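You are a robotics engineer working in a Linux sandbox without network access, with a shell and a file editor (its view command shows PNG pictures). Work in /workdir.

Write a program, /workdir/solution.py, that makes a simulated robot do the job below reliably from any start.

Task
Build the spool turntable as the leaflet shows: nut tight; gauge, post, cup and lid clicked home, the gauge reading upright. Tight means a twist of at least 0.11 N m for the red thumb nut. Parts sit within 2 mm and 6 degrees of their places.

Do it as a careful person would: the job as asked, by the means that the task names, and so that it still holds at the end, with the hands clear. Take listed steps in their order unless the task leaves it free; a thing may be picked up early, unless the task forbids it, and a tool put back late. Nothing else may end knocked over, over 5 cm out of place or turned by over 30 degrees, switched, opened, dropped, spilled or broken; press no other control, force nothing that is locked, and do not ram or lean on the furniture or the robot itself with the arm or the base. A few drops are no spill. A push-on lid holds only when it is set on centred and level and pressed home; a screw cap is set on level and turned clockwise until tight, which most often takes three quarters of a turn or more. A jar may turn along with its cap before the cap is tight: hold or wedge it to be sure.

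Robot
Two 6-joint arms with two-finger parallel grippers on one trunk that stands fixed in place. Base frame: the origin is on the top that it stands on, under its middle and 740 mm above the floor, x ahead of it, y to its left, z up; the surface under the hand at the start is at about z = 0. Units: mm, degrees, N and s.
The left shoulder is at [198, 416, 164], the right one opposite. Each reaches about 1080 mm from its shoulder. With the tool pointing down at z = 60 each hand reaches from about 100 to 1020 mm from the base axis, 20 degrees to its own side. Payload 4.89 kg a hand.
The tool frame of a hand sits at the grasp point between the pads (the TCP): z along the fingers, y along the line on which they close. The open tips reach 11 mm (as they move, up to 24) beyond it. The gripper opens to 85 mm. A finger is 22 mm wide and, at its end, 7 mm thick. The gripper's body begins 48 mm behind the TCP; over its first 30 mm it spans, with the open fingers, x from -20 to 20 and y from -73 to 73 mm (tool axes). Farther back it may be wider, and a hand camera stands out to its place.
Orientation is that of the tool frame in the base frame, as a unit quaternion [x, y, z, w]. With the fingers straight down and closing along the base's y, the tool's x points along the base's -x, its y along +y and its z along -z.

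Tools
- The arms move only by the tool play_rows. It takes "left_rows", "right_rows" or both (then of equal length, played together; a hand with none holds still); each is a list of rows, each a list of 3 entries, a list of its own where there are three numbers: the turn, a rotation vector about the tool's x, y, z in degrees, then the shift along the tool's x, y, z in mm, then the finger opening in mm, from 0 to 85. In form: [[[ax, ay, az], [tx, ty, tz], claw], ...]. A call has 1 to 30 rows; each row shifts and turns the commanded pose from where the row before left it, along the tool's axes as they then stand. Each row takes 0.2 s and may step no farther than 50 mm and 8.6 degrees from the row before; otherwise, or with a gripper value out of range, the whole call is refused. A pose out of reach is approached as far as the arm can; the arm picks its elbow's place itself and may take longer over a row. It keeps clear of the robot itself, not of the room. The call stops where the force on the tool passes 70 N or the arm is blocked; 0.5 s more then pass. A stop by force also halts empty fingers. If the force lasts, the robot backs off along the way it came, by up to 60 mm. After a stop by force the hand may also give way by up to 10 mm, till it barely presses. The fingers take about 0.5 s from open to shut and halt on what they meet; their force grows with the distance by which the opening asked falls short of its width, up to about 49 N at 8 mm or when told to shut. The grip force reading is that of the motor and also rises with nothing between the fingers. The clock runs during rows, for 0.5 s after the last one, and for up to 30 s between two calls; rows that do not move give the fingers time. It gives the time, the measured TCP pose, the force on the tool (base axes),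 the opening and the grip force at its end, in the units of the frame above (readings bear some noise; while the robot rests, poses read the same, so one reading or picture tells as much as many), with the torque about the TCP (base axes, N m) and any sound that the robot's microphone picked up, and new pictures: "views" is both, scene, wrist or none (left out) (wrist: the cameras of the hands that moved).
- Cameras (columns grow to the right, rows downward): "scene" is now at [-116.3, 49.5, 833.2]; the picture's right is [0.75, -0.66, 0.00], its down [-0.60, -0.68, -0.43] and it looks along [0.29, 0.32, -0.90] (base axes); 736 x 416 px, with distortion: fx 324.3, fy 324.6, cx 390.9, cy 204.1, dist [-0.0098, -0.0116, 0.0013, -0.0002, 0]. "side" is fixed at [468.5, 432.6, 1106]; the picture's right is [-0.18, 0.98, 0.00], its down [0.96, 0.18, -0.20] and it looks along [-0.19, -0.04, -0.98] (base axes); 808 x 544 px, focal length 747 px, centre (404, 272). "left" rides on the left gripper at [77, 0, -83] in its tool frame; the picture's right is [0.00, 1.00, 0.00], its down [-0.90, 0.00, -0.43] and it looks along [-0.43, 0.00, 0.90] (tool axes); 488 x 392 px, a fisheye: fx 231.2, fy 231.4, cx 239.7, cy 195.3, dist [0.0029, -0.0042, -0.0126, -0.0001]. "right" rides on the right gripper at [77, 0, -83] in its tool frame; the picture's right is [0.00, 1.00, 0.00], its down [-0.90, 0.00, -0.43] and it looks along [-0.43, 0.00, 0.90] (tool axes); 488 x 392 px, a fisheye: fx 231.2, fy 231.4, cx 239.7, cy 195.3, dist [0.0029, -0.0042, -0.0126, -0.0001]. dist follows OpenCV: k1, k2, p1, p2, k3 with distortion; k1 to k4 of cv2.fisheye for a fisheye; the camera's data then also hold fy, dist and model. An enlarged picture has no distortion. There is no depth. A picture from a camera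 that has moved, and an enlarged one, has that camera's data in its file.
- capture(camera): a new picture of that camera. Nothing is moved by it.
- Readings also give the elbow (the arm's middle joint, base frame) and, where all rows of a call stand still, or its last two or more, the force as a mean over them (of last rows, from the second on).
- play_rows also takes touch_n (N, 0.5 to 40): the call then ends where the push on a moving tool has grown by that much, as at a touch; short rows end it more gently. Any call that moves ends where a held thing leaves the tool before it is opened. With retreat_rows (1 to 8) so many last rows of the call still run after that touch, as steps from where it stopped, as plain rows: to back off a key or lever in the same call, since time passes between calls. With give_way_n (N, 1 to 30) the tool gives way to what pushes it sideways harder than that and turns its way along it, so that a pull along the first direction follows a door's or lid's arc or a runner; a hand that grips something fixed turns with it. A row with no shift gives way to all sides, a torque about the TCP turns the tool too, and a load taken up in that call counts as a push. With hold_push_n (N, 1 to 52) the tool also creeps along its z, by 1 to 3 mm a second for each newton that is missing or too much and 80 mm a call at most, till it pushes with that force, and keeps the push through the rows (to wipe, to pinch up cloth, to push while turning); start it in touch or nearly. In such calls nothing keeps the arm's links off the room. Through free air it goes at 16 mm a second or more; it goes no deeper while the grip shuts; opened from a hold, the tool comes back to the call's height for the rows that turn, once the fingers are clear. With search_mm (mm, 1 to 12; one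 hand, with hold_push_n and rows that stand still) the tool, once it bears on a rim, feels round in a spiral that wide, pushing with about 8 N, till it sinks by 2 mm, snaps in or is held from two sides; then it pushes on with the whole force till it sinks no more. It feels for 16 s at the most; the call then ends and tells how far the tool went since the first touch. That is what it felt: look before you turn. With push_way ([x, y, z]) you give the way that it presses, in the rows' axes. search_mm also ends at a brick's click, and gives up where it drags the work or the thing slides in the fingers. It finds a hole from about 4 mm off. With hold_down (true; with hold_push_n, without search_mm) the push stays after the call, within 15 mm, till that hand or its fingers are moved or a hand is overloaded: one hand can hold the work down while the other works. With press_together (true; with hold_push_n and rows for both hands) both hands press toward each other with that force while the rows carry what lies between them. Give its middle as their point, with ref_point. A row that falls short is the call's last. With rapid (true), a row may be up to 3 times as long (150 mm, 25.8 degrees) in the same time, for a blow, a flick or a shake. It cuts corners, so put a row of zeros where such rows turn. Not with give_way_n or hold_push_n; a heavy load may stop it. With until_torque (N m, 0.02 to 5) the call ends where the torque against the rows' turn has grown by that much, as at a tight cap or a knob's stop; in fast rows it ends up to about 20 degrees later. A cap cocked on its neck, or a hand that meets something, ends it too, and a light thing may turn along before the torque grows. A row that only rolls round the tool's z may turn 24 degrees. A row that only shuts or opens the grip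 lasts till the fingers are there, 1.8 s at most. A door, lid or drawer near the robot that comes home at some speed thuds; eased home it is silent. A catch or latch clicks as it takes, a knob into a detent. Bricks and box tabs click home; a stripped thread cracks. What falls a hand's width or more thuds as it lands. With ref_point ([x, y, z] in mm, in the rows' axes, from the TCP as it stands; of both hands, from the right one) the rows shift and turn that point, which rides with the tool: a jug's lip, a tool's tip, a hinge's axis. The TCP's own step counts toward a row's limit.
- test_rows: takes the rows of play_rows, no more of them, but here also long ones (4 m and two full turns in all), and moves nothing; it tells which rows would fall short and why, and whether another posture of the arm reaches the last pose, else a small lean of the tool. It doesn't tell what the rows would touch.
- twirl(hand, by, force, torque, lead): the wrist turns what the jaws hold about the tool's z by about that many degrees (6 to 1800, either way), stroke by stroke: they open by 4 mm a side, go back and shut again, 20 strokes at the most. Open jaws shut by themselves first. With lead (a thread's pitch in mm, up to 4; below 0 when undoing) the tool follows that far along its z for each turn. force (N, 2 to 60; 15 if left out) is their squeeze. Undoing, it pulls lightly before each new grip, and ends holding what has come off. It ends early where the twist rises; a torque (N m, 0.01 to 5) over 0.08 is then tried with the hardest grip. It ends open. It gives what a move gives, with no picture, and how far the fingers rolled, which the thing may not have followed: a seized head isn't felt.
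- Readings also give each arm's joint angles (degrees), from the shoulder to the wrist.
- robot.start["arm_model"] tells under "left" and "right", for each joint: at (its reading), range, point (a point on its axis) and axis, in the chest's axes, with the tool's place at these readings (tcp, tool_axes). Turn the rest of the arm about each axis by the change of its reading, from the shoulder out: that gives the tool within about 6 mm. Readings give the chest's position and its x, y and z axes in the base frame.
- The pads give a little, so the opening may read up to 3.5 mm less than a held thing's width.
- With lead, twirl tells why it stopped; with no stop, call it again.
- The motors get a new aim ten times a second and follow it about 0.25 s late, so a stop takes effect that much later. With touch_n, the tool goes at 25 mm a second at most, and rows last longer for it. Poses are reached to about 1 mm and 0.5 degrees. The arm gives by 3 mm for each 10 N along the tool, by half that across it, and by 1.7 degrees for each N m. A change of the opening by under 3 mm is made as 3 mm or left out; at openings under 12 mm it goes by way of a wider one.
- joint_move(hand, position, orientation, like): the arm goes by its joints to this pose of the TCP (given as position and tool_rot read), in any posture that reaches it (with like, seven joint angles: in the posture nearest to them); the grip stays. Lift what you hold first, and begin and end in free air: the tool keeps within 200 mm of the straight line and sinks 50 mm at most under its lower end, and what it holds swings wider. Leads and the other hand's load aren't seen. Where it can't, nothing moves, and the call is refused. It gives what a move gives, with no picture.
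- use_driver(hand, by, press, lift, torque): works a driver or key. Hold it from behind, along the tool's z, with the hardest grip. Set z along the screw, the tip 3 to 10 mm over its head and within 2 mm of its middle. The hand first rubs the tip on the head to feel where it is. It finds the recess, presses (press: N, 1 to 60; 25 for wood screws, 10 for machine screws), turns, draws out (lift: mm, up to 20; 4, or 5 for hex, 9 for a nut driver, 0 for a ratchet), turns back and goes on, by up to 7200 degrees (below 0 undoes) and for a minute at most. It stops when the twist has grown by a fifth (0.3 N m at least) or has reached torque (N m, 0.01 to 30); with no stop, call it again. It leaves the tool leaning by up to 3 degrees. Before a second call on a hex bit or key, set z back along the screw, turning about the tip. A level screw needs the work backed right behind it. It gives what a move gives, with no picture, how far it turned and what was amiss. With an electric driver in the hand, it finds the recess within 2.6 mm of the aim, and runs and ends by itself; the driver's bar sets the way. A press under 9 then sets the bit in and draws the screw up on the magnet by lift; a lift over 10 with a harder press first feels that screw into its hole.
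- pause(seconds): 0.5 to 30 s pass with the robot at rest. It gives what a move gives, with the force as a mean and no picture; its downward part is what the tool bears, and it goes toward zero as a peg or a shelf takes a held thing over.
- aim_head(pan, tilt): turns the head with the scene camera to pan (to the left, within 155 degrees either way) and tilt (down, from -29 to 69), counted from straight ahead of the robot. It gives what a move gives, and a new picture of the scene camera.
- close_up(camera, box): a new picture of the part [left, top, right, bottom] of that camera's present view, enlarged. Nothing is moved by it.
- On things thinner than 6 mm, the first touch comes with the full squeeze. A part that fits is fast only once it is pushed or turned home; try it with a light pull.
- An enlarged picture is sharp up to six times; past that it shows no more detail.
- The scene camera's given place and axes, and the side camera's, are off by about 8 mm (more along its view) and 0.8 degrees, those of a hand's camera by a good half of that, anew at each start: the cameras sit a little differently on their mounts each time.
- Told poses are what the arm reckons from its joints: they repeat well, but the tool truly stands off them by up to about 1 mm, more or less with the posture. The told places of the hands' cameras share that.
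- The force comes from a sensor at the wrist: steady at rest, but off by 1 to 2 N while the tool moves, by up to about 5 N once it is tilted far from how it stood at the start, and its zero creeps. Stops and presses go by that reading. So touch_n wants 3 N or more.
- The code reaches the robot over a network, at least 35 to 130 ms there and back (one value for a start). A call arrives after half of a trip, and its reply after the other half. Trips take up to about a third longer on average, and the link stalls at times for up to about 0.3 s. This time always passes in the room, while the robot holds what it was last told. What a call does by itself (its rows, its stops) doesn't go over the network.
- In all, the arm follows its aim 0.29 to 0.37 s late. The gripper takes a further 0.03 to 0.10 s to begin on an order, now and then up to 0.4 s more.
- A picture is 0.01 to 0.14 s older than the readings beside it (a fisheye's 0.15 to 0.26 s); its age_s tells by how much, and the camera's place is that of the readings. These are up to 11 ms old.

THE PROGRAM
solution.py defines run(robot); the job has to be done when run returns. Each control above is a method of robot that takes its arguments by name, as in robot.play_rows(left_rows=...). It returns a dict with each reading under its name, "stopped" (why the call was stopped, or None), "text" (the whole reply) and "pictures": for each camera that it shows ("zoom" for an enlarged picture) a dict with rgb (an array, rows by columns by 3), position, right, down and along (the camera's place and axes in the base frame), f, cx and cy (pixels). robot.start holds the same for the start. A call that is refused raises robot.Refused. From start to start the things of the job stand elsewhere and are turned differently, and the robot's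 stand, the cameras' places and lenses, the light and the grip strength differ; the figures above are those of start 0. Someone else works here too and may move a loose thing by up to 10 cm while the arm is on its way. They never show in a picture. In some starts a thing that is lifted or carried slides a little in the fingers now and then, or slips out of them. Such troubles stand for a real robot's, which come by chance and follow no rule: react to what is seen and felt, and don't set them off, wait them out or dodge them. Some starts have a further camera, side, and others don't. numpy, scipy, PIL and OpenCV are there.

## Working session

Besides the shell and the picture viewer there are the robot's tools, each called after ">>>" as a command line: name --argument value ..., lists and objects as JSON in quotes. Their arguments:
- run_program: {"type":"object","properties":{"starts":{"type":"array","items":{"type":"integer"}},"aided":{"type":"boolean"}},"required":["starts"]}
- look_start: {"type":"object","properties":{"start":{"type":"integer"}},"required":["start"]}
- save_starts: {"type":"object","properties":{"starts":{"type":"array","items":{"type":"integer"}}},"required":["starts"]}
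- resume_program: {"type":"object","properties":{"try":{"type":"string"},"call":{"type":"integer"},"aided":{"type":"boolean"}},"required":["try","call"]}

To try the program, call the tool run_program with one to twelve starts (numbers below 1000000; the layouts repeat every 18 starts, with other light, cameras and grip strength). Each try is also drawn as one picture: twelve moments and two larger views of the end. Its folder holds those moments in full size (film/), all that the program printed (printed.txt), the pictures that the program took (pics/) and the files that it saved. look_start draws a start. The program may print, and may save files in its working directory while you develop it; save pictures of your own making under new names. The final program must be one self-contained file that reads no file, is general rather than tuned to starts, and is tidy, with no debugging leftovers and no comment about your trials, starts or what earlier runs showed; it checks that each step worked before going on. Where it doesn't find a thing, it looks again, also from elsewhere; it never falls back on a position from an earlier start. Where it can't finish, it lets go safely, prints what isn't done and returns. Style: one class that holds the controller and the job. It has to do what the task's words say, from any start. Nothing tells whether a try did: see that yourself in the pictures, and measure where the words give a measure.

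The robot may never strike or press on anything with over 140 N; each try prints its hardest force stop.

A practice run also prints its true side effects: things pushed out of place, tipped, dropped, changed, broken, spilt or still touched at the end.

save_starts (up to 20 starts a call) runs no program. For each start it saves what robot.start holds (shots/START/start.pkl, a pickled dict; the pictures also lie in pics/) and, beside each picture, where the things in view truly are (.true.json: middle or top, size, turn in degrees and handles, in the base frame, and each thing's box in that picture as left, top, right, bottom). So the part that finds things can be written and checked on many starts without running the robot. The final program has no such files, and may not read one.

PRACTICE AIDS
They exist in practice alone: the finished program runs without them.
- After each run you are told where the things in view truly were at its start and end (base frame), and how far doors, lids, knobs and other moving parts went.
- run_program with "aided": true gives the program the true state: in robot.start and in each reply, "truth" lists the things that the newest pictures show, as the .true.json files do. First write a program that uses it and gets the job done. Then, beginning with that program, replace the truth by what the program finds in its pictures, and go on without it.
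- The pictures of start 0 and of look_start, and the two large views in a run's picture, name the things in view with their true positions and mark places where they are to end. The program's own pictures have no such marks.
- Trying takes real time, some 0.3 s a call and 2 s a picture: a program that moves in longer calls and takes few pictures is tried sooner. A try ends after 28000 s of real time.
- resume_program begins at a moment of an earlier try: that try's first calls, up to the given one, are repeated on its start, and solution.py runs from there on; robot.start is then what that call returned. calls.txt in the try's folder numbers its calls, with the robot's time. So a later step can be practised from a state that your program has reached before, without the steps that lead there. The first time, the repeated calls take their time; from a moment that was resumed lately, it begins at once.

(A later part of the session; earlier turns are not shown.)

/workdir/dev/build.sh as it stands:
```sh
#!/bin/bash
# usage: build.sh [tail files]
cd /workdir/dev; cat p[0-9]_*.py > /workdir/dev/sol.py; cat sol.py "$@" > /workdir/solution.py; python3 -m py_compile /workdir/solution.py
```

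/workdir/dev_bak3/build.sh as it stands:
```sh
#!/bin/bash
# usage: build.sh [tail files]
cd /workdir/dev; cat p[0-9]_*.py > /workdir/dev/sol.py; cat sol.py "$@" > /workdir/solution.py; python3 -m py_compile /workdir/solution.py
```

```bash
cd /workdir/dev && ./build.sh t_rec.py t_run.py t_drop.py && mkdir -p ../dev_bak4 && cp *.py *.sh ../dev_bak4/ && ls /workdir; cat lg.py | head -40; df -h /workdir | tail -1
```

```text
__pycache__
dev
dev_bak1
dev_bak2
dev_bak3
dev_bak4
pics
runs
shots
solution.py
start0
# usage: lg.py RUN [from_step [to_step]] [-a]  : notes (and all calls with -a)
import sys,re,glob
a=[x for x in sys.argv[1:] if not x.startswith('-')]; allc='-a' in sys.argv
lo=int(a[1]) if len(a)>1 else -1; hi=int(a[2]) if len(a)>2 else (lo if len(a)>1 else 99); cur=-1
for l in open(glob.glob(f'/workdir/runs/{a[0]}*')[0]+'/log.txt'):
    m=re.search(r'STEP (\d+)',l)
    if m: cur=int(m.group(1))
    if not lo<=cur<=hi: continue
    if l.startswith('   NOTE'):
        if ' spot ' in l and '-s' not in sys.argv and cur<0: continue
        print(re.sub(r'\(.*?as far along as the tool got','touch',re.sub(r' +',' ',l[8:].rstrip())))
    elif not l.startswith('#'): print(l.rstrip()[:200])
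    elif allc and ' test ' not in l and ('capture' not in l and 'close_up' not in l):
        l=re.sub(r' q\[.*?\]','',l) if '-q' not in sys.argv else l
        l=l.split(' TRUTH')[0]
        l=re.sub(r'(left|right) joints allow.*?\]','',l); l=l.replace('the force on the tool changed by as much as was asked; the commanded pose now lies on the row\'s line, as far along as the tool got','touch')
        print(re.sub(r"[{}']|_rows|play| rows|stop=None",'',l.rstrip())[:420])
/dev/vda        252G  8.4G   73G  11% /
```

>>> run_program --starts '[115,116,117,118,119,121]' --aided true

```text
start 115: the program ran to its end; ended at 2145 s after 1055 calls; force stops 0; side effects: none; picture: runs/039_start115/film.png
truly, at the start (base frame, mm): turntable base middle [283.0, 423.0, 31.0], turned -92.0 degrees; race disc middle [81.0, 553.0, 7.0], turned -96.0 degrees; ball cage middle [131.0, 770.0, 7.0], turned -64.0 degrees; spool platter middle [98.0, 248.0, 10.0], turned -115.0 degrees; sample spool middle [433.0, 120.0, 22.0], turned -123.0 degrees; steel ball middle [312.0, 699.0, 13.0], turned -85.0 degrees; steel ball middle [316.0, 653.0, 13.0], turned -85.0 degrees; steel ball middle [320.0, 607.0, 13.0], turned -85.0 degrees; steel ball middle [358.0, 703.0, 13.0], turned -85.0 degrees; steel ball middle [362.0, 657.0, 13.0], turned -85.0 degrees; steel ball middle [366.0, 611.0, 13.0], turned -85.0 degrees; felt plug middle [391.0, 313.0, 9.0], turned -92.0 degrees; desiccant pod middle [243.0, 779.0, 20.0], turned -76.0 degrees; desiccant pod middle [426.0, 739.0, 20.0], turned -74.0 degrees; red thumb nut middle [108.0, 125.0, 7.0], turned -59.0 degrees; wiper post middle [257.0, 223.0, 24.0], turned -86.0 degrees
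truly, at the end (base frame, mm): turntable base middle [282.0, 411.0, 31.0], turned -93.0 degrees; race disc middle [283.0, 436.0, 19.0], turned -156.0 degrees; ball cage middle [283.0, 436.0, 22.0], turned -153.0 degrees; spool platter middle [283.0, 436.0, 40.0], turned 115.0 degrees; sample spool middle [282.0, 436.0, 58.0], turned -18.0 degrees; steel ball middle [252.0, 455.0, 23.0], turned -170.0 degrees; steel ball middle [316.0, 452.0, 23.0], turned -112.0 degrees; steel ball middle [281.0, 398.0, 23.0], turned 157.0 degrees; steel ball middle [251.0, 419.0, 23.0], turned -167.0 degrees; steel ball middle [285.0, 472.0, 23.0], turned -70.0 degrees; steel ball middle [314.0, 415.0, 23.0], turned -171.0 degrees; felt plug middle [320.0, 329.0, 72.0], turned -66.0 degrees; desiccant pod middle [336.0, 499.0, 32.0], turned -110.0 degrees; desiccant pod middle [236.0, 504.0, 32.0], turned -164.0 degrees; red thumb nut middle [283.0, 436.0, 58.0], turned 85.0 degrees; wiper post middle [320.0, 329.0, 36.0], turned -91.0 degrees
troubles: ['509s the gauge is not where it was'] cpu 353
dropped at steps [0, 2, 3, 4, 10, 11, 12, 17]

start 116: the program ran to its end; ended at 2022 s after 998 calls; force stops 0; side effects: none; picture: runs/039_start116/film.png
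truly, at the start (base frame, mm): turntable base middle [309.0, 429.0, 31.0], turned -110.0 degrees; race disc middle [255.0, 624.0, 7.0], turned -92.0 degrees; ball cage middle [194.0, 764.0, 7.0], turned -97.0 degrees; spool platter middle [285.0, 223.0, 10.0], turned -92.0 degrees; sample spool middle [467.0, 117.0, 22.0], turned -82.0 degrees; steel ball middle [380.0, 720.0, 13.0], turned -94.0 degrees; steel ball middle [376.0, 674.0, 13.0], turned -94.0 degrees; steel ball middle [373.0, 628.0, 13.0], turned -94.0 degrees; steel ball middle [426.0, 717.0, 13.0], turned -94.0 degrees; steel ball middle [422.0, 671.0, 13.0], turned -94.0 degrees; steel ball middle [419.0, 625.0, 13.0], turned -94.0 degrees; felt plug middle [532.0, 230.0, 9.0], turned -63.0 degrees; desiccant pod middle [309.0, 804.0, 20.0], turned -65.0 degrees; desiccant pod middle [397.0, 816.0, 20.0], turned -101.0 degrees; red thumb nut middle [165.0, 238.0, 7.0], turned -63.0 degrees; wiper post middle [456.0, 323.0, 24.0], turned -111.0 degrees
truly, at the end (base frame, mm): turntable base middle [303.0, 413.0, 31.0], turned -110.0 degrees; race disc middle [311.0, 436.0, 19.0], turned -161.0 degrees; ball cage middle [311.0, 437.0, 22.0], turned -170.0 degrees; spool platter middle [311.0, 437.0, 40.0], turned -171.0 degrees; sample spool middle [310.0, 437.0, 58.0], turned -131.0 degrees; steel ball middle [288.0, 464.0, 23.0], turned 160.0 degrees; steel ball middle [347.0, 444.0, 23.0], turned 26.0 degrees; steel ball middle [299.0, 403.0, 23.0], turned -97.0 degrees; steel ball middle [276.0, 430.0, 23.0], turned -139.0 degrees; steel ball middle [323.0, 472.0, 23.0], turned -111.0 degrees; steel ball middle [335.0, 410.0, 23.0], turned -4.0 degrees; felt plug middle [315.0, 324.0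, 72.0], turned -115.0 degrees; desiccant pod middle [286.0, 515.0, 32.0], turned -85.0 degrees; desiccant pod middle [381.0, 481.0, 32.0], turned -156.0 degrees; red thumb nut middle [311.0, 437.0, 58.0], turned -161.0 degrees; wiper post middle [315.0, 324.0, 36.0], turned -86.0 degrees
troubles: ['624s the race is not where it was', '993s the ball is not on its site', '1807s the felt has slid in the fingers'] cpu 264
dropped at steps [1, 2, 3, 8, 14, 15]

start 117: the program ran to its end; ended at 2783 s after 1378 calls; force stops 0; side effects: none; picture: runs/039_start117/film.png
truly, at the start (base frame, mm): turntable base middle [272.0, 415.0, 31.0], turned -94.0 degrees; race disc middle [114.0, 621.0, 7.0], turned -96.0 degrees; ball cage middle [105.0, 785.0, 7.0], turned -56.0 degrees; spool platter middle [66.0, 285.0, 10.0], turned -83.0 degrees; sample spool middle [424.0, 142.0, 22.0], turned -90.0 degrees; steel ball middle [302.0, 696.0, 13.0], turned -100.0 degrees; steel ball middle [294.0, 650.0, 13.0], turned -100.0 degrees; steel ball middle [286.0, 605.0, 13.0], turned -100.0 degrees; steel ball middle [347.0, 688.0, 13.0], turned -100.0 degrees; steel ball middle [339.0, 643.0, 13.0], turned -100.0 degrees; steel ball middle [332.0, 597.0, 13.0], turned -100.0 degrees; felt plug middle [250.0, 166.0, 9.0], turned -58.0 degrees; desiccant pod middle [302.0, 801.0, 20.0], turned -53.0 degrees; desiccant pod middle [233.0, 825.0, 20.0], turned -101.0 degrees; red thumb nut middle [140.0, 164.0, 7.0], turned -87.0 degrees; wiper post middle [275.0, 240.0, 24.0], turned -68.0 degrees
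truly, at the end (base frame, mm): turntable base middle [273.0, 409.0, 31.0], turned -94.0 degrees; race disc middle [275.0, 434.0, 19.0], turned -179.0 degrees; ball cage middle [275.0, 434.0, 22.0], turned -154.0 degrees; spool platter middle [275.0, 434.0, 40.0], turned 79.0 degrees; sample spool middle [275.0, 433.0, 58.0], turned -120.0 degrees; steel ball middle [245.0, 455.0, 23.0], turned 88.0 degrees; steel ball middle [308.0, 451.0, 23.0], turned -144.0 degrees; steel ball middle [272.0, 397.0, 23.0], turned 132.0 degrees; steel ball middle [241.0, 418.0, 23.0], turned 157.0 degrees; steel ball middle [278.0, 472.0, 23.0], turned -77.0 degrees; steel ball middle [304.0, 414.0, 23.0], turned 124.0 degrees; felt plug middle [310.0, 326.0, 72.0], turned 102.0 degrees; desiccant pod middle [230.0, 504.0, 32.0], turned -118.0 degrees; desiccant pod middle [330.0, 497.0, 32.0], turned -147.0 degrees; red thumb nut middle [275.0, 434.0, 58.0], turned -118.0 degrees; wiper post middle [310.0, 327.0, 36.0], turned -101.0 degrees
troubles: ['1202s the platter is not where it was', '2163s the cup is not where it was', '2268s the felt is not where it was', '2428s the felt slipped out of the fingers', '2476s the felt is not between the fingers', '2530s the felt has slid in the fingers'] cpu 438
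dropped at steps [2, 3, 6, 9, 10, 11, 12, 13, 15]

start 118: the program ran to its end; ended at 2110 s after 1033 calls; force stops 0; side effects: none; picture: runs/039_start118/film.png
truly, at the start (base frame, mm): turntable base middle [303.0, 426.0, 31.0], turned -97.0 degrees; race disc middle [211.0, 620.0, 7.0], turned -92.0 degrees; ball cage middle [213.0, 780.0, 7.0], turned -98.0 degrees; spool platter middle [266.0, 234.0, 10.0], turned -94.0 degrees; sample spool middle [471.0, 110.0, 22.0], turned -102.0 degrees; steel ball middle [400.0, 702.0, 13.0], turned -100.0 degrees; steel ball middle [391.0, 656.0, 13.0], turned -100.0 degrees; steel ball middle [383.0, 611.0, 13.0], turned -100.0 degrees; steel ball middle [445.0, 694.0, 13.0], turned -100.0 degrees; steel ball middle [437.0, 648.0, 13.0], turned -100.0 degrees; steel ball middle [428.0, 603.0, 13.0], turned -100.0 degrees; felt plug middle [367.0, 271.0, 9.0], turned -95.0 degrees; desiccant pod middle [409.0, 821.0, 20.0], turned -107.0 degrees; desiccant pod middle [506.0, 718.0, 20.0], turned -122.0 degrees; red thumb nut middle [152.0, 129.0, 7.0], turned -82.0 degrees; wiper post middle [414.0, 341.0, 24.0], turned -118.0 degrees
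truly, at the end (base frame, mm): turntable base middle [289.0, 420.0, 31.0], turned -99.0 degrees; race disc middle [293.0, 445.0, 19.0], turned -127.0 degrees; ball cage middle [293.0, 445.0, 22.0], turned -159.0 degrees; spool platter middle [293.0, 444.0, 40.0], turned 163.0 degrees; sample spool middle [293.0, 444.0, 58.0], turned -167.0 degrees; steel ball middle [264.0, 467.0, 23.0], turned 160.0 degrees; steel ball middle [326.0, 457.0, 23.0], turned -132.0 degrees; steel ball middle [287.0, 408.0, 23.0], turned -74.0 degrees; steel ball middle [258.0, 432.0, 23.0], turned 150.0 degrees; steel ball middle [298.0, 481.0, 23.0], turned 124.0 degrees; steel ball middle [321.0, 422.0, 23.0], turned -12.0 degrees; felt plug middle [319.0, 334.0, 72.0], turned -89.0 degrees; desiccant pod middle [353.0, 502.0, 32.0], turned -114.0 degrees; desiccant pod middle [254.0, 517.0, 32.0], turned -161.0 degrees; red thumb nut middle [293.0, 444.0, 58.0], turned -116.0 degrees; wiper post middle [319.0, 334.0, 36.0], turned -109.0 degrees
troubles: [] cpu 303
dropped at steps [0, 1, 2, 3, 10, 11, 12, 14, 17]

start 119: the program ran to its end; ended at 1925 s after 984 calls; force stops 0; side effects: none; picture: runs/039_start119/film.png
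truly, at the start (base frame, mm): turntable base middle [250.0, 424.0, 31.0], turned -96.0 degrees; race disc middle [88.0, 546.0, 7.0], turned -103.0 degrees; ball cage middle [169.0, 781.0, 7.0], turned -44.0 degrees; spool platter middle [90.0, 280.0, 10.0], turned -85.0 degrees; sample spool middle [376.0, 106.0, 22.0], turned -82.0 degrees; steel ball middle [284.0, 699.0, 13.0], turned -89.0 degrees; steel ball middle [284.0, 653.0, 13.0], turned -89.0 degrees; steel ball middle [285.0, 607.0, 13.0], turned -89.0 degrees; steel ball middle [330.0, 699.0, 13.0], turned -89.0 degrees; steel ball middle [330.0, 653.0, 13.0], turned -89.0 degrees; steel ball middle [331.0, 607.0, 13.0], turned -89.0 degrees; felt plug middle [274.0, 207.0, 9.0], turned -117.0 degrees; desiccant pod middle [197.0, 664.0, 20.0], turned -100.0 degrees; desiccant pod middle [279.0, 786.0, 20.0], turned -105.0 degrees; red thumb nut middle [158.0, 106.0, 7.0], turned -89.0 degrees; wiper post middle [296.0, 272.0, 24.0], turned -107.0 degrees
truly, at the end (base frame, mm): turntable base middle [278.0, 417.0, 31.0], turned -99.0 degrees; race disc middle [281.0, 441.0, 19.0], turned -139.0 degrees; ball cage middle [281.0, 441.0, 22.0], turned -100.0 degrees; spool platter middle [282.0, 441.0, 40.0], turned 160.0 degrees; sample spool middle [281.0, 441.0, 58.0], turned -151.0 degrees; steel ball middle [254.0, 464.0, 23.0], turned -176.0 degrees; steel ball middle [316.0, 453.0, 23.0], turned -132.0 degrees; steel ball middle [275.0, 403.0, 23.0], turned -4.0 degrees; steel ball middle [247.0, 427.0, 23.0], turned 176.0 degrees; steel ball middle [288.0, 477.0, 23.0], turned -84.0 degrees; steel ball middle [310.0, 417.0, 23.0], turned -179.0 degrees; felt plug middle [306.0, 331.0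, 72.0], turned -111.0 degrees; desiccant pod middle [242.0, 514.0, 32.0], turned -166.0 degrees; desiccant pod middle [341.0, 499.0, 32.0], turned -169.0 degrees; red thumb nut middle [281.0, 441.0, 58.0], turned 123.0 degrees; wiper post middle [307.0, 331.0, 36.0], turned -17.0 degrees
troubles: [] cpu 289
dropped at steps [1, 3, 5, 10, 12, 13, 14, 17]

start 121: the program ran to its end; ended at 2243 s after 1086 calls; force stops 0; side effects: none; picture: runs/039_start121/film.png
truly, at the start (base frame, mm): turntable base middle [366.0, 433.0, 31.0], turned -96.0 degrees; race disc middle [245.0, 628.0, 7.0], turned -90.0 degrees; ball cage middle [221.0, 777.0, 7.0], turned -110.0 degrees; spool platter middle [174.0, 286.0, 10.0], turned -99.0 degrees; sample spool middle [531.0, 105.0, 22.0], turned -103.0 degrees; steel ball middle [375.0, 706.0, 13.0], turned -82.0 degrees; steel ball middle [381.0, 660.0, 13.0], turned -82.0 degrees; steel ball middle [388.0, 615.0, 13.0], turned -82.0 degrees; steel ball middle [420.0, 712.0, 13.0], turned -82.0 degrees; steel ball middle [427.0, 667.0, 13.0], turned -82.0 degrees; steel ball middle [433.0, 621.0, 13.0], turned -82.0 degrees; felt plug middle [393.0, 282.0, 9.0], turned -122.0 degrees; desiccant pod middle [372.0, 777.0, 20.0], turned -108.0 degrees; desiccant pod middle [546.0, 712.0, 20.0], turned -70.0 degrees; red thumb nut middle [375.0, 191.0, 7.0], turned -101.0 degrees; wiper post middle [405.0, 230.0, 24.0], turned -75.0 degrees
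truly, at the end (base frame, mm): turntable base middle [318.0, 409.0, 31.0], turned -92.0 degrees; race disc middle [319.0, 434.0, 19.0], turned -98.0 degrees; ball cage middle [320.0, 435.0, 22.0], turned -152.0 degrees; spool platter middle [319.0, 434.0, 40.0], turned 111.0 degrees; sample spool middle [319.0, 433.0, 58.0], turned -138.0 degrees; steel ball middle [288.0, 454.0, 23.0], turned -169.0 degrees; steel ball middle [352.0, 451.0, 23.0], turned -109.0 degrees; steel ball middle [317.0, 399.0, 23.0], turned -50.0 degrees; steel ball middle [287.0, 417.0, 23.0], turned -109.0 degrees; steel ball middle [320.0, 471.0, 23.0], turned 145.0 degrees; steel ball middle [351.0, 415.0, 23.0], turned 26.0 degrees; felt plug middle [356.0, 328.0, 72.0], turned -170.0 degrees; desiccant pod middle [372.0, 498.0, 32.0], turned -178.0 degrees; desiccant pod middle [272.0, 502.0, 32.0], turned -94.0 degrees; red thumb nut middle [319.0, 434.0, 58.0], turned -51.0 degrees; wiper post middle [357.0, 328.0, 36.0], turned -64.0 degrees
troubles: ['830s the cage slipped out of the fingers', '1335s no way to grip the ball'] cpu 331
dropped at steps [0, 1, 3, 4, 11, 12, 13, 14]
```

View /workdir/runs/039_start117/film.png

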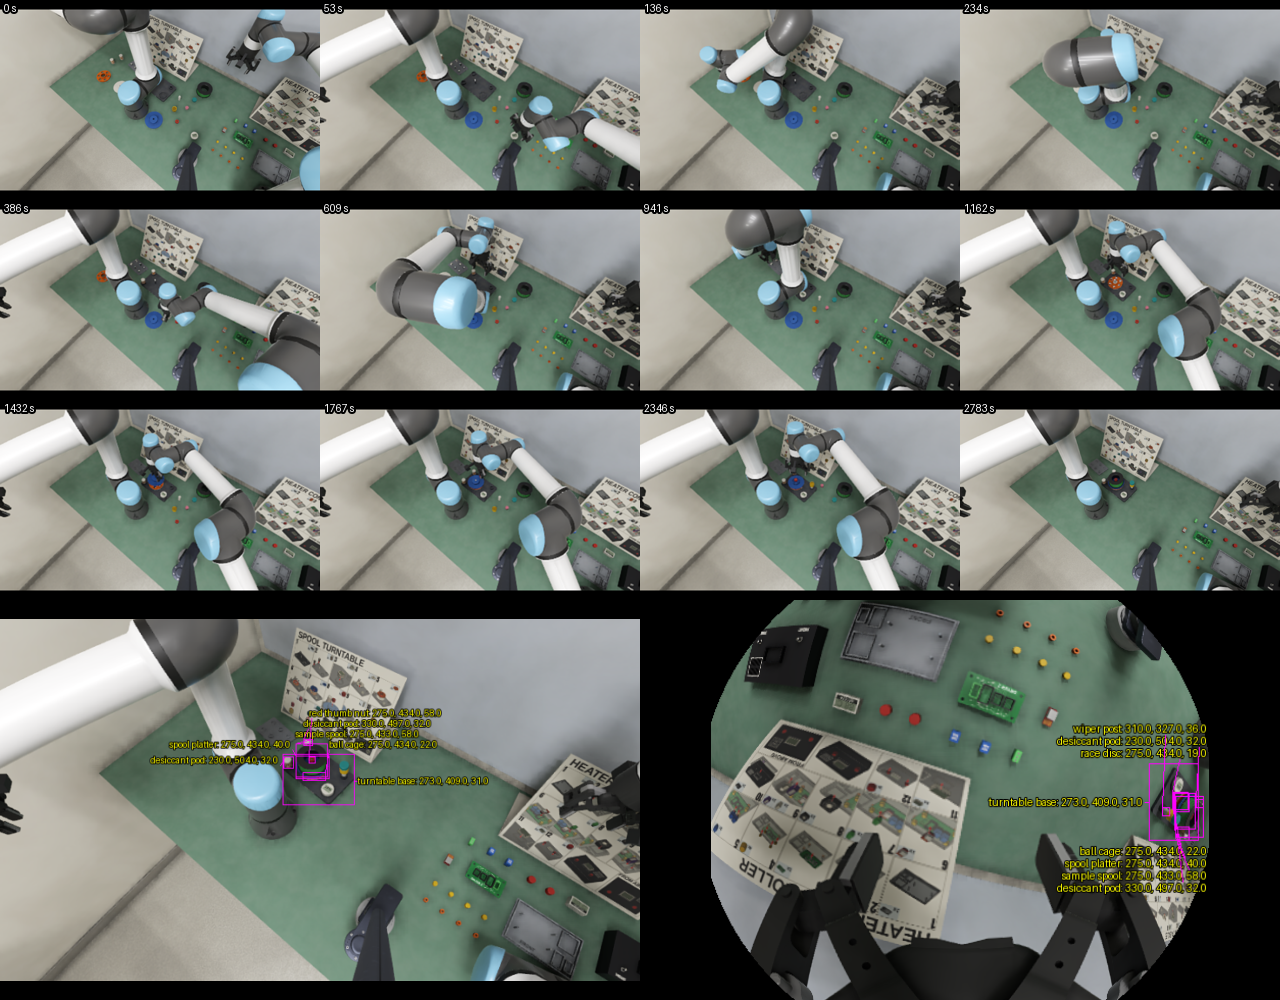

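```bash
cd /workdir/dev && ls ../runs/039_start117 ../runs/039_start117/film && cat ../runs/039_start117/printed.txt | head; python3 lg.py 039_start117 15 16 | grep -v "stranger\|in hand\|marks" | cut -c1-170 | head -90
```

```text
../runs/039_start117:
calls.txt
film
film.png
log.txt
pics
printed.txt
snaps.pkl
solution.py
views.pkl

../runs/039_start117/film:
00_0s.png
01_53s.png
02_136s.png
03_234s.png
04_386s.png
05_609s.png
06_941s.png
07_1162s.png
08_1432s.png
09_1767s.png
10_2346s.png
11_2783s.png
troubles: ['1202s the platter is not where it was', '2163s the cup is not where it was', '2268s the felt is not where it was', '2428s the felt slipped out of the fingers', '2476s the felt is not between the fingers', '2530s the felt has slid in the fingers'] cpu 438
dropped at steps [2, 3, 6, 9, 10, 11, 12, 13, 15]
#1100 2262s STEP 15 felt
#1100 2262s plan felt (60, 0) 4.04
#1103 2268s sight felt 0.24 False [2.26 7.54 0. ] -0.0
#1103 2268s TROUBLE the felt is not where it was
 at mount_next:1954 > pick:1709 LookupError
#1109 2280s base 0.49 [-4.62 -1.13 -0.41] [272.57 408.74 0. ] -90.79
#1112 2286s outlook right -40
#1118 2296s made out felt 0.58 [249.63 165.26 0.38] [0.01 0. 1. ] [(0.58, 0), (0.31, 20), (0.27, 30), (0.27, 20), (0.23, 100)]
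#1118 2296s plan felt (60, 0) 4.03
#1122 2311s base 0.51 [ 0.17 -0.03 0.02] [272.43 408.64 0. ] -90.78
#1124 2311s placed 0.64 True [-0.81 0.24 -0.65] 0.0
#1124 2311s plan felt (60, 0) 4.03
#1128 2321s sight felt 0.54 True [0.6 0.45 0. ] -0.0
#1132 2327s grip felt 20.4 2.6 [-0.6 0. 0.8] [ 0.5 -0.14 -1.26]
#1133 2327s sight felt 0.26 True [ 0.85 -0.49 0. ] -0.0
#1136 2336s TROUBLE the felt slipped INJECTED 0.70
 at mount_next:1955 > insert:1749 > take_aim:1733 > travel:854 > glide:2092 RuntimeError
#1142 2346s base 0.51 [-0.09 -0.09 -0.01] [272.55 408.59 0. ] -90.83
#1146 2352s outlook right -40
#1152 2361s made out felt 0.57 [370.68 283.95 0.27] [0. 0. 1.] [(0.57, 0), (0.27, 0), (0.01, 120), (0.0, 130), (0.0, 100)]
#1158 2380s made out felt 0.56 [369.21 283.46 0.51] [-0. 0. 1.] [(0.56, 0), (0.31, 10), (0.3, 10), (0.27, 20), (0.17, 90)]
#1158 2380s plan felt (90, 0) 4.77
#1161 2394s base 0.53 [0.19 0.03 0.02] [272.37 408.54 0. ] -90.84
#1163 2394s placed 0.63 True [-0.82 0.23 -0.41] 0.0
#1163 2394s plan felt (90, 0) 4.76
#1166 2403s sight felt 0.51 True [-0.11 0.32 0. ] -0.0
#1170 2409s grip felt 20.0 3.2 [-0.6 -0.1 0.9] [ 0.55 -0.1 0.14]
#1171 2409s sight felt 0.3 True [0.89 0.19 0. ] -0.0
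#1176 2420s base 0.55 [2.47 1.01 0. ] [271.32 406.09 0. ] -90.99
#1177 2420s support 0.67 [-0.25 0.12 -0. ] [311.38 326.31 50. ] -90.99
#1182 2427s lowered stopped in row 6 touch 2.8 [-1.2 0.7 0.4]
#1183 2428s TROUBLE the felt slipped out of the fingers
 at mount_next:1955 > insert:1769 > press:1620 > play:744 RuntimeError
#1189 2436s base 0.53 [-2.83 1.01 -0.24] [272.57 408.83 0. ] -90.81
#1192 2440s outlook right -40
#1198 2449s made out felt 0.53 [309.23 325.89 63.57] [0. 0. 1.] [(0.53, 0), (0.41, 30), (0.39, 40), (0.38, 40), (0.36, 120)]
#1198 2449s plan felt (90, 0) 4.62
#1201 2463s base 0.52 [ 0.17 -0.22 0.01] [272.51 408.56 0. ] -90.82
#1203 2463s placed 0.62 True [-0.8 0.18 -0.67] 0.0
#1203 2463s plan felt (90, 0) 4.62
#1206 2470s sight felt 0.49 True [-0.17 0.23 0. ] -0.0
#1210 2476s grip felt 20.0 2.9 [-0.2 -0.5 0.7] [-0.46 -0.29 0.46]
#1211 2476s sight felt 0.21 False [ 0.3 -0.21 0. ] -0.0
#1211 2476s TROUBLE the felt is not between the fingers
 at mount_next:1954 > pick:1714 RuntimeError
#1217 2485s base 0.52 [-0.05 -0.11 -0. ] [272.61 408.48 0. ] -90.8
#1220 2489s outlook right -40
#1226 2498s made out felt 0.52 [309.1 325.61 63.6 ] [0. 0. 1.] [(0.52, 0), (0.4, 30), (0.38, 50), (0.38, 40), (0.38, 30)]
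#1226 2498s plan felt (30, 0) 4.71
#1229 2511s base 0.52 [0.1 0.13 0.01] [272.46 408.55 0. ] -90.81
#1231 2511s placed 0.63 True [-0.75 0.09 -0.67] 0.0
#1231 2511s plan felt (30, 0) 4.71
#1234 2516s sight felt 0.44 True [-0.61 0.47 0. ] -0.0
#1238 2523s grip felt 20.0 2.8 [-0.2 -0.6 1. ] [-0.6 -0.05 0.33]
#1239 2523s sight felt 0.28 True [0.52 0.03 0. ] -0.0
#1243 2530s TROUBLE the felt has slid in the fingers
 at mount_next:1955 > insert:1749 > take_aim:1734 > check_grip:1574 RuntimeError
#1248 2547s put down [279.5 198.99 34.13] 0.0 [-0.8 -0.39 0.1 ]
#1254 2558s base 0.53 [ 0.13 -0.03 0.01] [272.36 408.47 0. ] -90.8
#1257 2564s outlook right -40
#1263 2574s made out felt 0.56 [278.95 199.34 0.47] [0. 0. 1.] [(0.56, 0), (0.3, 20), (0.28, 20), (0.25, 30), (0.22, 100)]
#1263 2574s plan felt (30, 0) 4.96
#1267 2590s base 0.52 [-0.04 -0.02 -0. ] [272.41 408.47 0. ] -90.85
#1269 2590s placed 0.62 True [-0.61 0.13 -0.97] 0.0
#1269 2590s plan felt (30, 0) 4.96
#1272 2598s sight felt 0.45 True [0.2 0.23 0. ] -0.0
#1276 2605s grip felt 20.4 2.4 [-0.2 0.1 0.8] [0.64 0.74 0.04]
#1277 2605s sight felt 0.33 True [ 0.24 -0.31 0. ] -0.0
#1283 2617s base 0.49 [0.22 1.53 0. ] [271.16 407.54 0. ] -91.07
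#1284 2617s support 0.67 [-0.04 0.25 0. ] [310.87 327.63 50. ] -91.07
#1290 2626s lowered stopped in row 5 touch 2.8 [-0.8 -0.1 0.1]
#1291 2628s pressed 12 {} 3.8 [-1.3 -3. 12.2] False
#1292 2630s pressed 12 {} 0.1 [-2.1 -2.6 12.5] False
#1292 2630s inserted -1.1 False
#1297 2636s base 0.54 [-0.33 2.5 0.01] [268.81 406.64 0. ] -90.78
#1298 2636s placed 0.48 True [ 0.21 -0.02 -0.27] 0.0
#1302 2644s pressed 10 {} 2.7 [-1.7 -1.9 10.5] False
#1303 2646s pressed 10 {} 0.2 [-1.7 -2.1 10.4] False
#1303 2646s pushed [-0.26 0.41 -2.53] False
#1305 2650s STEP 16 lid
#1305 2650s plan lid (30, 0) 4.86
#1308 2657s sight lid 0.39 True [-7.34 0.04 0. ] -0.0
#1312 2664s grip lid 30.0 44.2 [-0.5 -0.7 0.8] [ 0.49 -0.37 -0.16]
#1313 2664s sight lid 0.37 True [ 0.54 -0.26 0. ] -0.0
#1319 2677s base 0.57 [ 0.75 -2.83 -0.01] [270.87 404.56 0. ] -90.75
#1320 2677s support 0.81 [-0.43 0.09 0. ] [311.15 325.28 50. ] -90.75
#1326 2685s lowered stopped in row 5 touch 7.0 [-0.6 -0.2 0.6]
#1328 2688s pressed 8 {} 6.0 [-3.1 0. 7.6] False
#1329 2690s pressed 8 {} 0.0 [-3.4 -0.1 7.9] False
#1330 2692s pressed 12 {} 0.1 [-4.1 -1.4 11.6] False
```

```bash
cd /workdir/dev && python3 lg.py 039_start117 | grep "STEP\| base 0\|support\|TROUBLE\|shift\|mount \[" | cut -c1-120 | head -120
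```

```text
#36 64s mount [ -2.11 -6.7 -3.1 -0.11 1.37 -3.43 5.01 -3.67 -1.24 -41.61] [0.06 0.09 0.06 0.29 0.07 0.08]
#76 140s mount [-5.58 -4.12 3.82 -0.08 0.02 0.23 7.63 0.8 0.3 3.96] [0.09 0.04 0.09 0.11 0.1 0.1 ]
#76 140s STEP 0 pod
#80 159s base 0.48 [ 0.51 -0.74 0.14] [271.86 415.08 0. ] -94.21
#95 184s base 0.56 [-0.25 0.27 -0.05] [272.06 415.4 0. ] -94.25
#96 184s support 0.46 [-0.32 -0.11 -0.06] [272.4 415.35 0. ] -94.25
#106 197s base 0.58 [0.36 0.27 0.07] [271.99 415.54 0. ] -94.51
#107 197s STEP 1 pod
#122 224s base 0.53 [ 0.06 -0.38 0. ] [272.2 415.22 0. ] -94.49
#123 224s support 0.46 [-0.15 0.41 -0. ] [272.04 415.63 0. ] -94.49
#137 242s base 0.5 [ 0.16 -0.58 0. ] [272.3 415.08 0. ] -94.27
#138 242s STEP 2 gauge
#153 278s base 0.42 [ 0.77 -0.03 0.07] [271.61 414.72 0. ] -90.97
#166 303s TROUBLE the gauge slipped INJECTED 0.60
#173 315s base 0.41 [ 0.29 -0.28 0.03] [271.47 414.34 0. ] -90.95
#192 373s base 0.41 [-0.07 0.16 -0.01] [271.47 414.51 0. ] -91.0
#208 397s base 0.31 [-1.52 2.35 -0.04] [269.43 416.42 0. ] -90.98
#209 397s support 0.4 [-0.4 0.27 -0.01] [269.23 416.87 0. ] -90.98
#226 427s base 0.53 [-0.32 2.13 -0.02] [267.18 417.51 0. ] -90.62
#227 427s STEP 3 race
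#243 466s base 0.55 [-4.58 -2.35 -1.22] [271.89 415.09 0. ] -94.29
#255 495s TROUBLE the race slipped INJECTED 0.86
#261 503s base 0.56 [-0.24 0.1 -0.06] [272.14 415.19 0. ] -94.27
#293 578s base 0.57 [ 0.08 -0.19 0.02] [272.05 415. 0. ] -94.32
#307 610s base 0.57 [-0.04 0.08 -0.01] [272.09 415.09 0. ] -94.31
#324 643s base 0.49 [-0.56 0.2 -0.1 ] [272.51 415.51 0. ] -94.21
#325 643s support 0.52 [-0.05 0.14 -0.01] [272.5 415.66 0. ] -94.21
#335 658s base 0.57 [0.47 0.03 0.08] [272.06 415.48 0. ] -94.31
#336 658s STEP 4 cage
#351 693s base 0.52 [-0.23 -0.48 -0.04] [272.35 415.04 0. ] -94.33
#352 693s support 0.77 [-0.49 0.33 -0.09] [274.69 440.35 12. ] -94.33
#363 709s base 0.59 [ 0.68 -0.1 0.12] [271.67 414.85 0. ] -94.34
#364 709s STEP 5 ball
#375 736s base 0.53 [-0.08 0.36 -0.05] [272.04 414.86 0. ] -94.3
#376 736s support 0.76 [-0.56 0.14 -0.32] [274.68 439.59 15. ] -94.54
#384 747s base 0.53 [0.4 0.07 0.23] [271.99 415.32 0. ] -94.49
#385 747s STEP 6 ball
#395 773s TROUBLE the ball slipped INJECTED 0.93
#401 783s base 0.62 [ 0.21 -0.27 0.06] [271.77 415.05 0. ] -94.33
#423 820s base 0.61 [-0.07 -0.2 -0.02] [271.84 414.85 0. ] -94.28
#437 852s base 0.54 [0.07 0.29 0.02] [271.92 415.13 0. ] -94.42
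#438 852s support 0.72 [-0.02 -0.22 -0.01] [274.52 439.67 15. ] -94.6
#446 863s base 0.54 [-0.05 0.3 -0.02] [272.12 415.37 0. ] -94.43
#447 863s STEP 7 ball
#460 891s base 0.55 [-0.22 -0.13 -0.08] [272.38 415.37 0. ] -94.25
#461 891s support 0.71 [0.08 0.24 0.03] [274.71 440.08 15. ] -94.76
#469 902s base 0.56 [ 0.28 -0.38 0.1 ] [272.31 414.89 0. ] -94.3
#470 902s STEP 8 ball
#480 923s base 0.54 [-0.36 0.05 -0.13] [272.36 415.27 0. ] -94.32
#481 923s support 0.72 [-0.04 0.33 -0.01] [274.41 440.1 15. ] -94.91
#489 934s base 0.54 [ 0.19 -0.19 0.07] [272.49 415.03 0. ] -94.41
#490 934s STEP 9 ball
#499 956s TROUBLE the ball slipped INJECTED 0.81
#506 965s base 0.61 [ 0.47 -0.37 0.12] [271.99 414.67 0. ] -94.27
#524 993s base 0.61 [0.02 0.23 0.01] [271.98 414.9 0. ] -94.31
#540 1016s base 0.61 [-0.09 0.65 -0.03] [272.07 415.55 0. ] -94.27
#541 1016s support 0.68 [-0.37 -0.16 -0.13] [274.49 440.22 15. ] -94.66
#549 1027s base 0.63 [0.07 0.22 0.03] [271.99 415.77 0. ] -94.26
#550 1027s STEP 10 ball
#561 1053s TROUBLE the ball slipped INJECTED 0.69
#568 1062s base 0.6 [ 0.14 -0.83 0.04] [271.83 414.95 0. ] -94.3
#586 1090s base 0.6 [-0.22 0.24 -0.06] [272.06 415.19 0. ] -94.31
#604 1117s base 0.56 [ 0.08 -0. 0.05] [271.97 415.21 0. ] -94.37
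#605 1117s support 0.68 [-0.04 -0.03 -0.03] [274.48 439.83 15. ] -94.97
#612 1127s base 0.58 [-0.01 4.07 -0.02] [273.04 419.13 0. ] -94.76
#613 1127s STEP 11 platter
#629 1165s base 0.52 [ 0.7 -0.94 0.07] [272.27 418.24 0. ] -91.26
#629 1165s shift [ 0. -8. 0.] right (60, 10) 2.75
#632 1168s base 0.51 [ 0.08 -0.03 0.01] [272.19 418.22 0. ] -91.22
#635 1172s base 0.47 [-1.35 -2.74 0.24] [275.25 418.03 0. ] -91.05
#640 1182s shifted None [-1.9 6.1 0.1]
#645 1190s base 0.51 [1.13 0.33 0.1 ] [273.51 410.46 0. ] -90.9
#650 1202s TROUBLE the platter is not where it was
#657 1216s base 0.52 [-0.09 0.13 -0.01] [273.53 410.62 0. ] -90.96
#671 1249s base 0.53 [0.27 0.15 0.02] [273.22 410.64 0. ] -90.93
#692 1288s TROUBLE the platter slipped INJECTED 0.94
#698 1296s base 0.5 [ 0.09 -0.08 0.01] [273.17 410.53 0. ] -90.9
#727 1360s base 0.52 [-0.21 0.1 -0.02] [273.31 410.71 0. ] -90.99
#742 1394s base 0.52 [-0.21 -0.16 -0.02] [273.57 410.65 0. ] -90.97
#766 1428s base 0.51 [-1.52 -4.39 -0.02] [273.86 406.02 0. ] -90.9
#767 1428s support 0.57 [ 0.74 0.4 -0. ] [273.25 406.61 0. ] -90.9
#781 1450s base 0.5 [-0.47 4.8 -0.03] [274.99 411.11 0. ] -90.95
#782 1450s STEP 12 nut
#795 1480s TROUBLE the nut slipped INJECTED 0.97
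#801 1487s base 0.53 [1.61 0.31 0.15] [273.39 410.69 0. ] -90.96
#834 1567s base 0.52 [-0.04 -0.08 -0. ] [273.45 410.64 0. ] -90.96
#861 1638s base 0.52 [0.24 0.17 0.02] [273.16 410.7 0. ] -90.98
#889 1704s base 0.52 [-0.18 -0.08 -0.02] [273.36 410.7 0. ] -90.96
#903 1738s base 0.52 [-0.28 0.15 -0.03] [273.56 410.95 0. ] -90.92
#921 1768s base 0.5 [-1.06 -1.59 -0.01] [273.65 409.04 0. ] -90.99
#922 1768s support 0.4 [-0.03 0.39 -0. ] [273.88 409.37 0. ] -90.99
#938 1945s base 0.5 [ 0.15 -0.59 0. ] [273.92 408.76 0. ] -90.91
#945 1956s STEP 13 post
#956 1974s TROUBLE the post slipped INJECTED 0.15
#962 1985s base 0.51 [1.55 0.53 0.13] [272.28 408.56 0. ] -90.89
#995 2068s base 0.53 [-0.06 0.07 -0. ] [272.3 408.65 0. ] -90.88
#1009 2103s base 0.53 [-0.01 -0.16 -0. ] [272.38 408.51 0. ] -90.87
#1026 2130s base 0.6 [ 2.23 1.53 -0.01] [270.79 406.32 0. ] -91.07
#1027 2130s support 0.3 [-0.18 -0.14 0. ] [270.93 406.49 0. ] -91.07
#1043 2157s base 0.55 [-0.14 3.09 0.01] [267.84 406.71 0. ] -90.48
#1044 2157s STEP 14 cup
#1047 2163s TROUBLE the cup is not where it was
#1053 2174s base 0.49 [-5.02 -1.99 -0.46] [272.77 408.95 0. ] -90.78
#1066 2207s base 0.54 [ 0.49 -0.25 0.04] [272.44 408.51 0. ] -90.79
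#1082 2234s base 0.54 [ 3.76 -0.21 0.01] [270.71 405.16 0. ] -90.83
#1083 2234s support 0.74 [-0.61 0.29 -0. ] [311.12 325.24 12. ] -90.83
#1099 2262s base 0.54 [ 0.3 2.38 -0. ] [268.54 406.18 0. ] -91.09
#1100 2262s STEP 15 felt
#1103 2268s TROUBLE the felt is not where it was
#1109 2280s base 0.49 [-4.62 -1.13 -0.41] [272.57 408.74 0. ] -90.79
#1122 2311s base 0.51 [ 0.17 -0.03 0.02] [272.43 408.64 0. ] -90.78
#1136 2336s TROUBLE the felt slipped INJECTED 0.70
#1142 2346s base 0.51 [-0.09 -0.09 -0.01] [272.55 408.59 0. ] -90.83
#1161 2394s base 0.53 [0.19 0.03 0.02] [272.37 408.54 0. ] -90.84
#1176 2420s base 0.55 [2.47 1.01 0. ] [271.32 406.09 0. ] -90.99
#1177 2420s support 0.67 [-0.25 0.12 -0. ] [311.38 326.31 50. ] -90.99
#1183 2428s TROUBLE the felt slipped out of the fingers
#1189 2436s base 0.53 [-2.83 1.01 -0.24] [272.57 408.83 0. ] -90.81
#1201 2463s base 0.52 [ 0.17 -0.22 0.01] [272.51 408.56 0. ] -90.82
#1211 2476s TROUBLE the felt is not between the fingers
```

```bash
cd /workdir/dev && cat off.py sv.py tr.py | head -120
```

```text
import sys,pickle,time,glob,re; sys.path.insert(0,'/workdir/dev')
from sol import *
import sol
from mont import mont
np.set_printoptions(precision=2,suppress=True,linewidth=220)
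def builder():
    st=pickle.load(open('/workdir/shots/0/start.pkl','rb'))
    return TurntableBuilder(Record(start=st,Refused=ValueError))
def view(d,mount=None):
    v=Record(hand=d['hand'],pos=d['pos'].copy(),rot=d['rot'],opening=d['opening'],focal=d['focal'],dist=d['dist'],centre=d['centre'],field=None,colours=None,d=d)
    v.rgb=cv2.imdecode(d['png'],1); v.soft=np.sqrt(cv2.GaussianBlur(v.rgb.astype(np.float32),(0,0),0.8)+4)
    mount_view(v,d['mount'] if mount is None else mount); return v
def load(run): return pickle.load(open(glob.glob(f'/workdir/runs/{run}')[0]+'/views.pkl','rb'))
def world(d):
    T=[thing(k,p,r) for k,p,r,on,h in d['things']]
    for t,(k,p,r,on,h) in zip(T,d['things']):
        t.on=next((u for u in T if u.kind==on),None); t.isheld=h
    return T
def draw(b,v,subjects,scale=1,col=(255,0,255),im=None,gain=True):
    if im is None:
        im=v.rgb.astype('f4'); im=np.clip(im*(230/np.percentile(im,99.5) if gain else 1),0,255).astype('u1')
        im=cv2.resize(im,None,fx=scale,fy=scale,interpolation=cv2.INTER_CUBIC)
    for s in subjects:
        P,px,n,_=b.outline(v,[s],ON_TABLE)
        for u in (px+.5)*scale-.5: cv2.circle(im,(int(round(u[0])),int(round(u[1]))),0 if scale<1.5 else 1,col,-1)
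    return im
def truth(run,when='start'):
    pass
def snap(run,step):
    c,blob=pickle.load(open(glob.glob(f'/workdir/runs/{run}')[0]+'/snaps.pkl','rb'))[step]
    b=builder(); vars(b).update(pickle.loads(blob)); b.tried=[]
    for t in b.things: t.shape=SHAPES[t.kind]; t.marks=None
    return b
# usage: sv.py RUN t0 t1 [cols size]: zoom views between two times (with the next view's model)
from off import *
D=load(sys.argv[1]+'*'); T=eval(sys.argv[2]); b=builder(); ims=[]; lab=[]
a=[x for x in sys.argv[3:] if not x.startswith('-')]
for i,d in enumerate(D):
    if any(t0<=d['t']<=t1 for t0,t1 in T) and (d['dist'] is None or '-f' in sys.argv):
        v=view(d); b.things=world(D[min(i+1,len(D)-1)] if i+1<len(D) and D[i+1]['t']==d['t'] else d)
        ims.append(draw(b,v,[] if '-r' in sys.argv else [t for t in b.things if t.kind not in('leaflet','column','mast')],1)); lab.append(f"{i} t{d['t']:.0f}")
mont(ims,int(a[0]) if a else 4,size=int(a[1]) if len(a)>1 else 360,labels=lab,rot=False); print(lab)
# usage: tr.py RUN name  : when a thing's true place changes (aided runs)
import sys,re,glob
last={}
for l in open(glob.glob(f'/workdir/runs/{sys.argv[1]}*')[0]+'/log.txt'):
    if 'STEP' in l or 'TROUBLE' in l: 
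        if 'TROUBLE' in l or '-s' in sys.argv: print(l.strip()[5:100])
    if ' TRUTH ' not in l: continue
    items=re.findall(r'([a-z][a-z ]*)\[([^\]]*)\]y([-\d.]+|None)t([-\d.]+|None)',l.split(' TRUTH ')[1])
    for n,c,y,t in items:
        n=n.strip()
        if not any(w in n for w in sys.argv[2].split(',')): continue
        p=[float(x) for x in c.split(',')]; seen=last.setdefault(n,[])
        if all(sum((a-b)**2 for a,b in zip(p,q))>9 for q in seen):
            seen.append(p); print('   ',l.split()[0],l.split()[1],n,[round(x) for x in p],'tilt',t)
```

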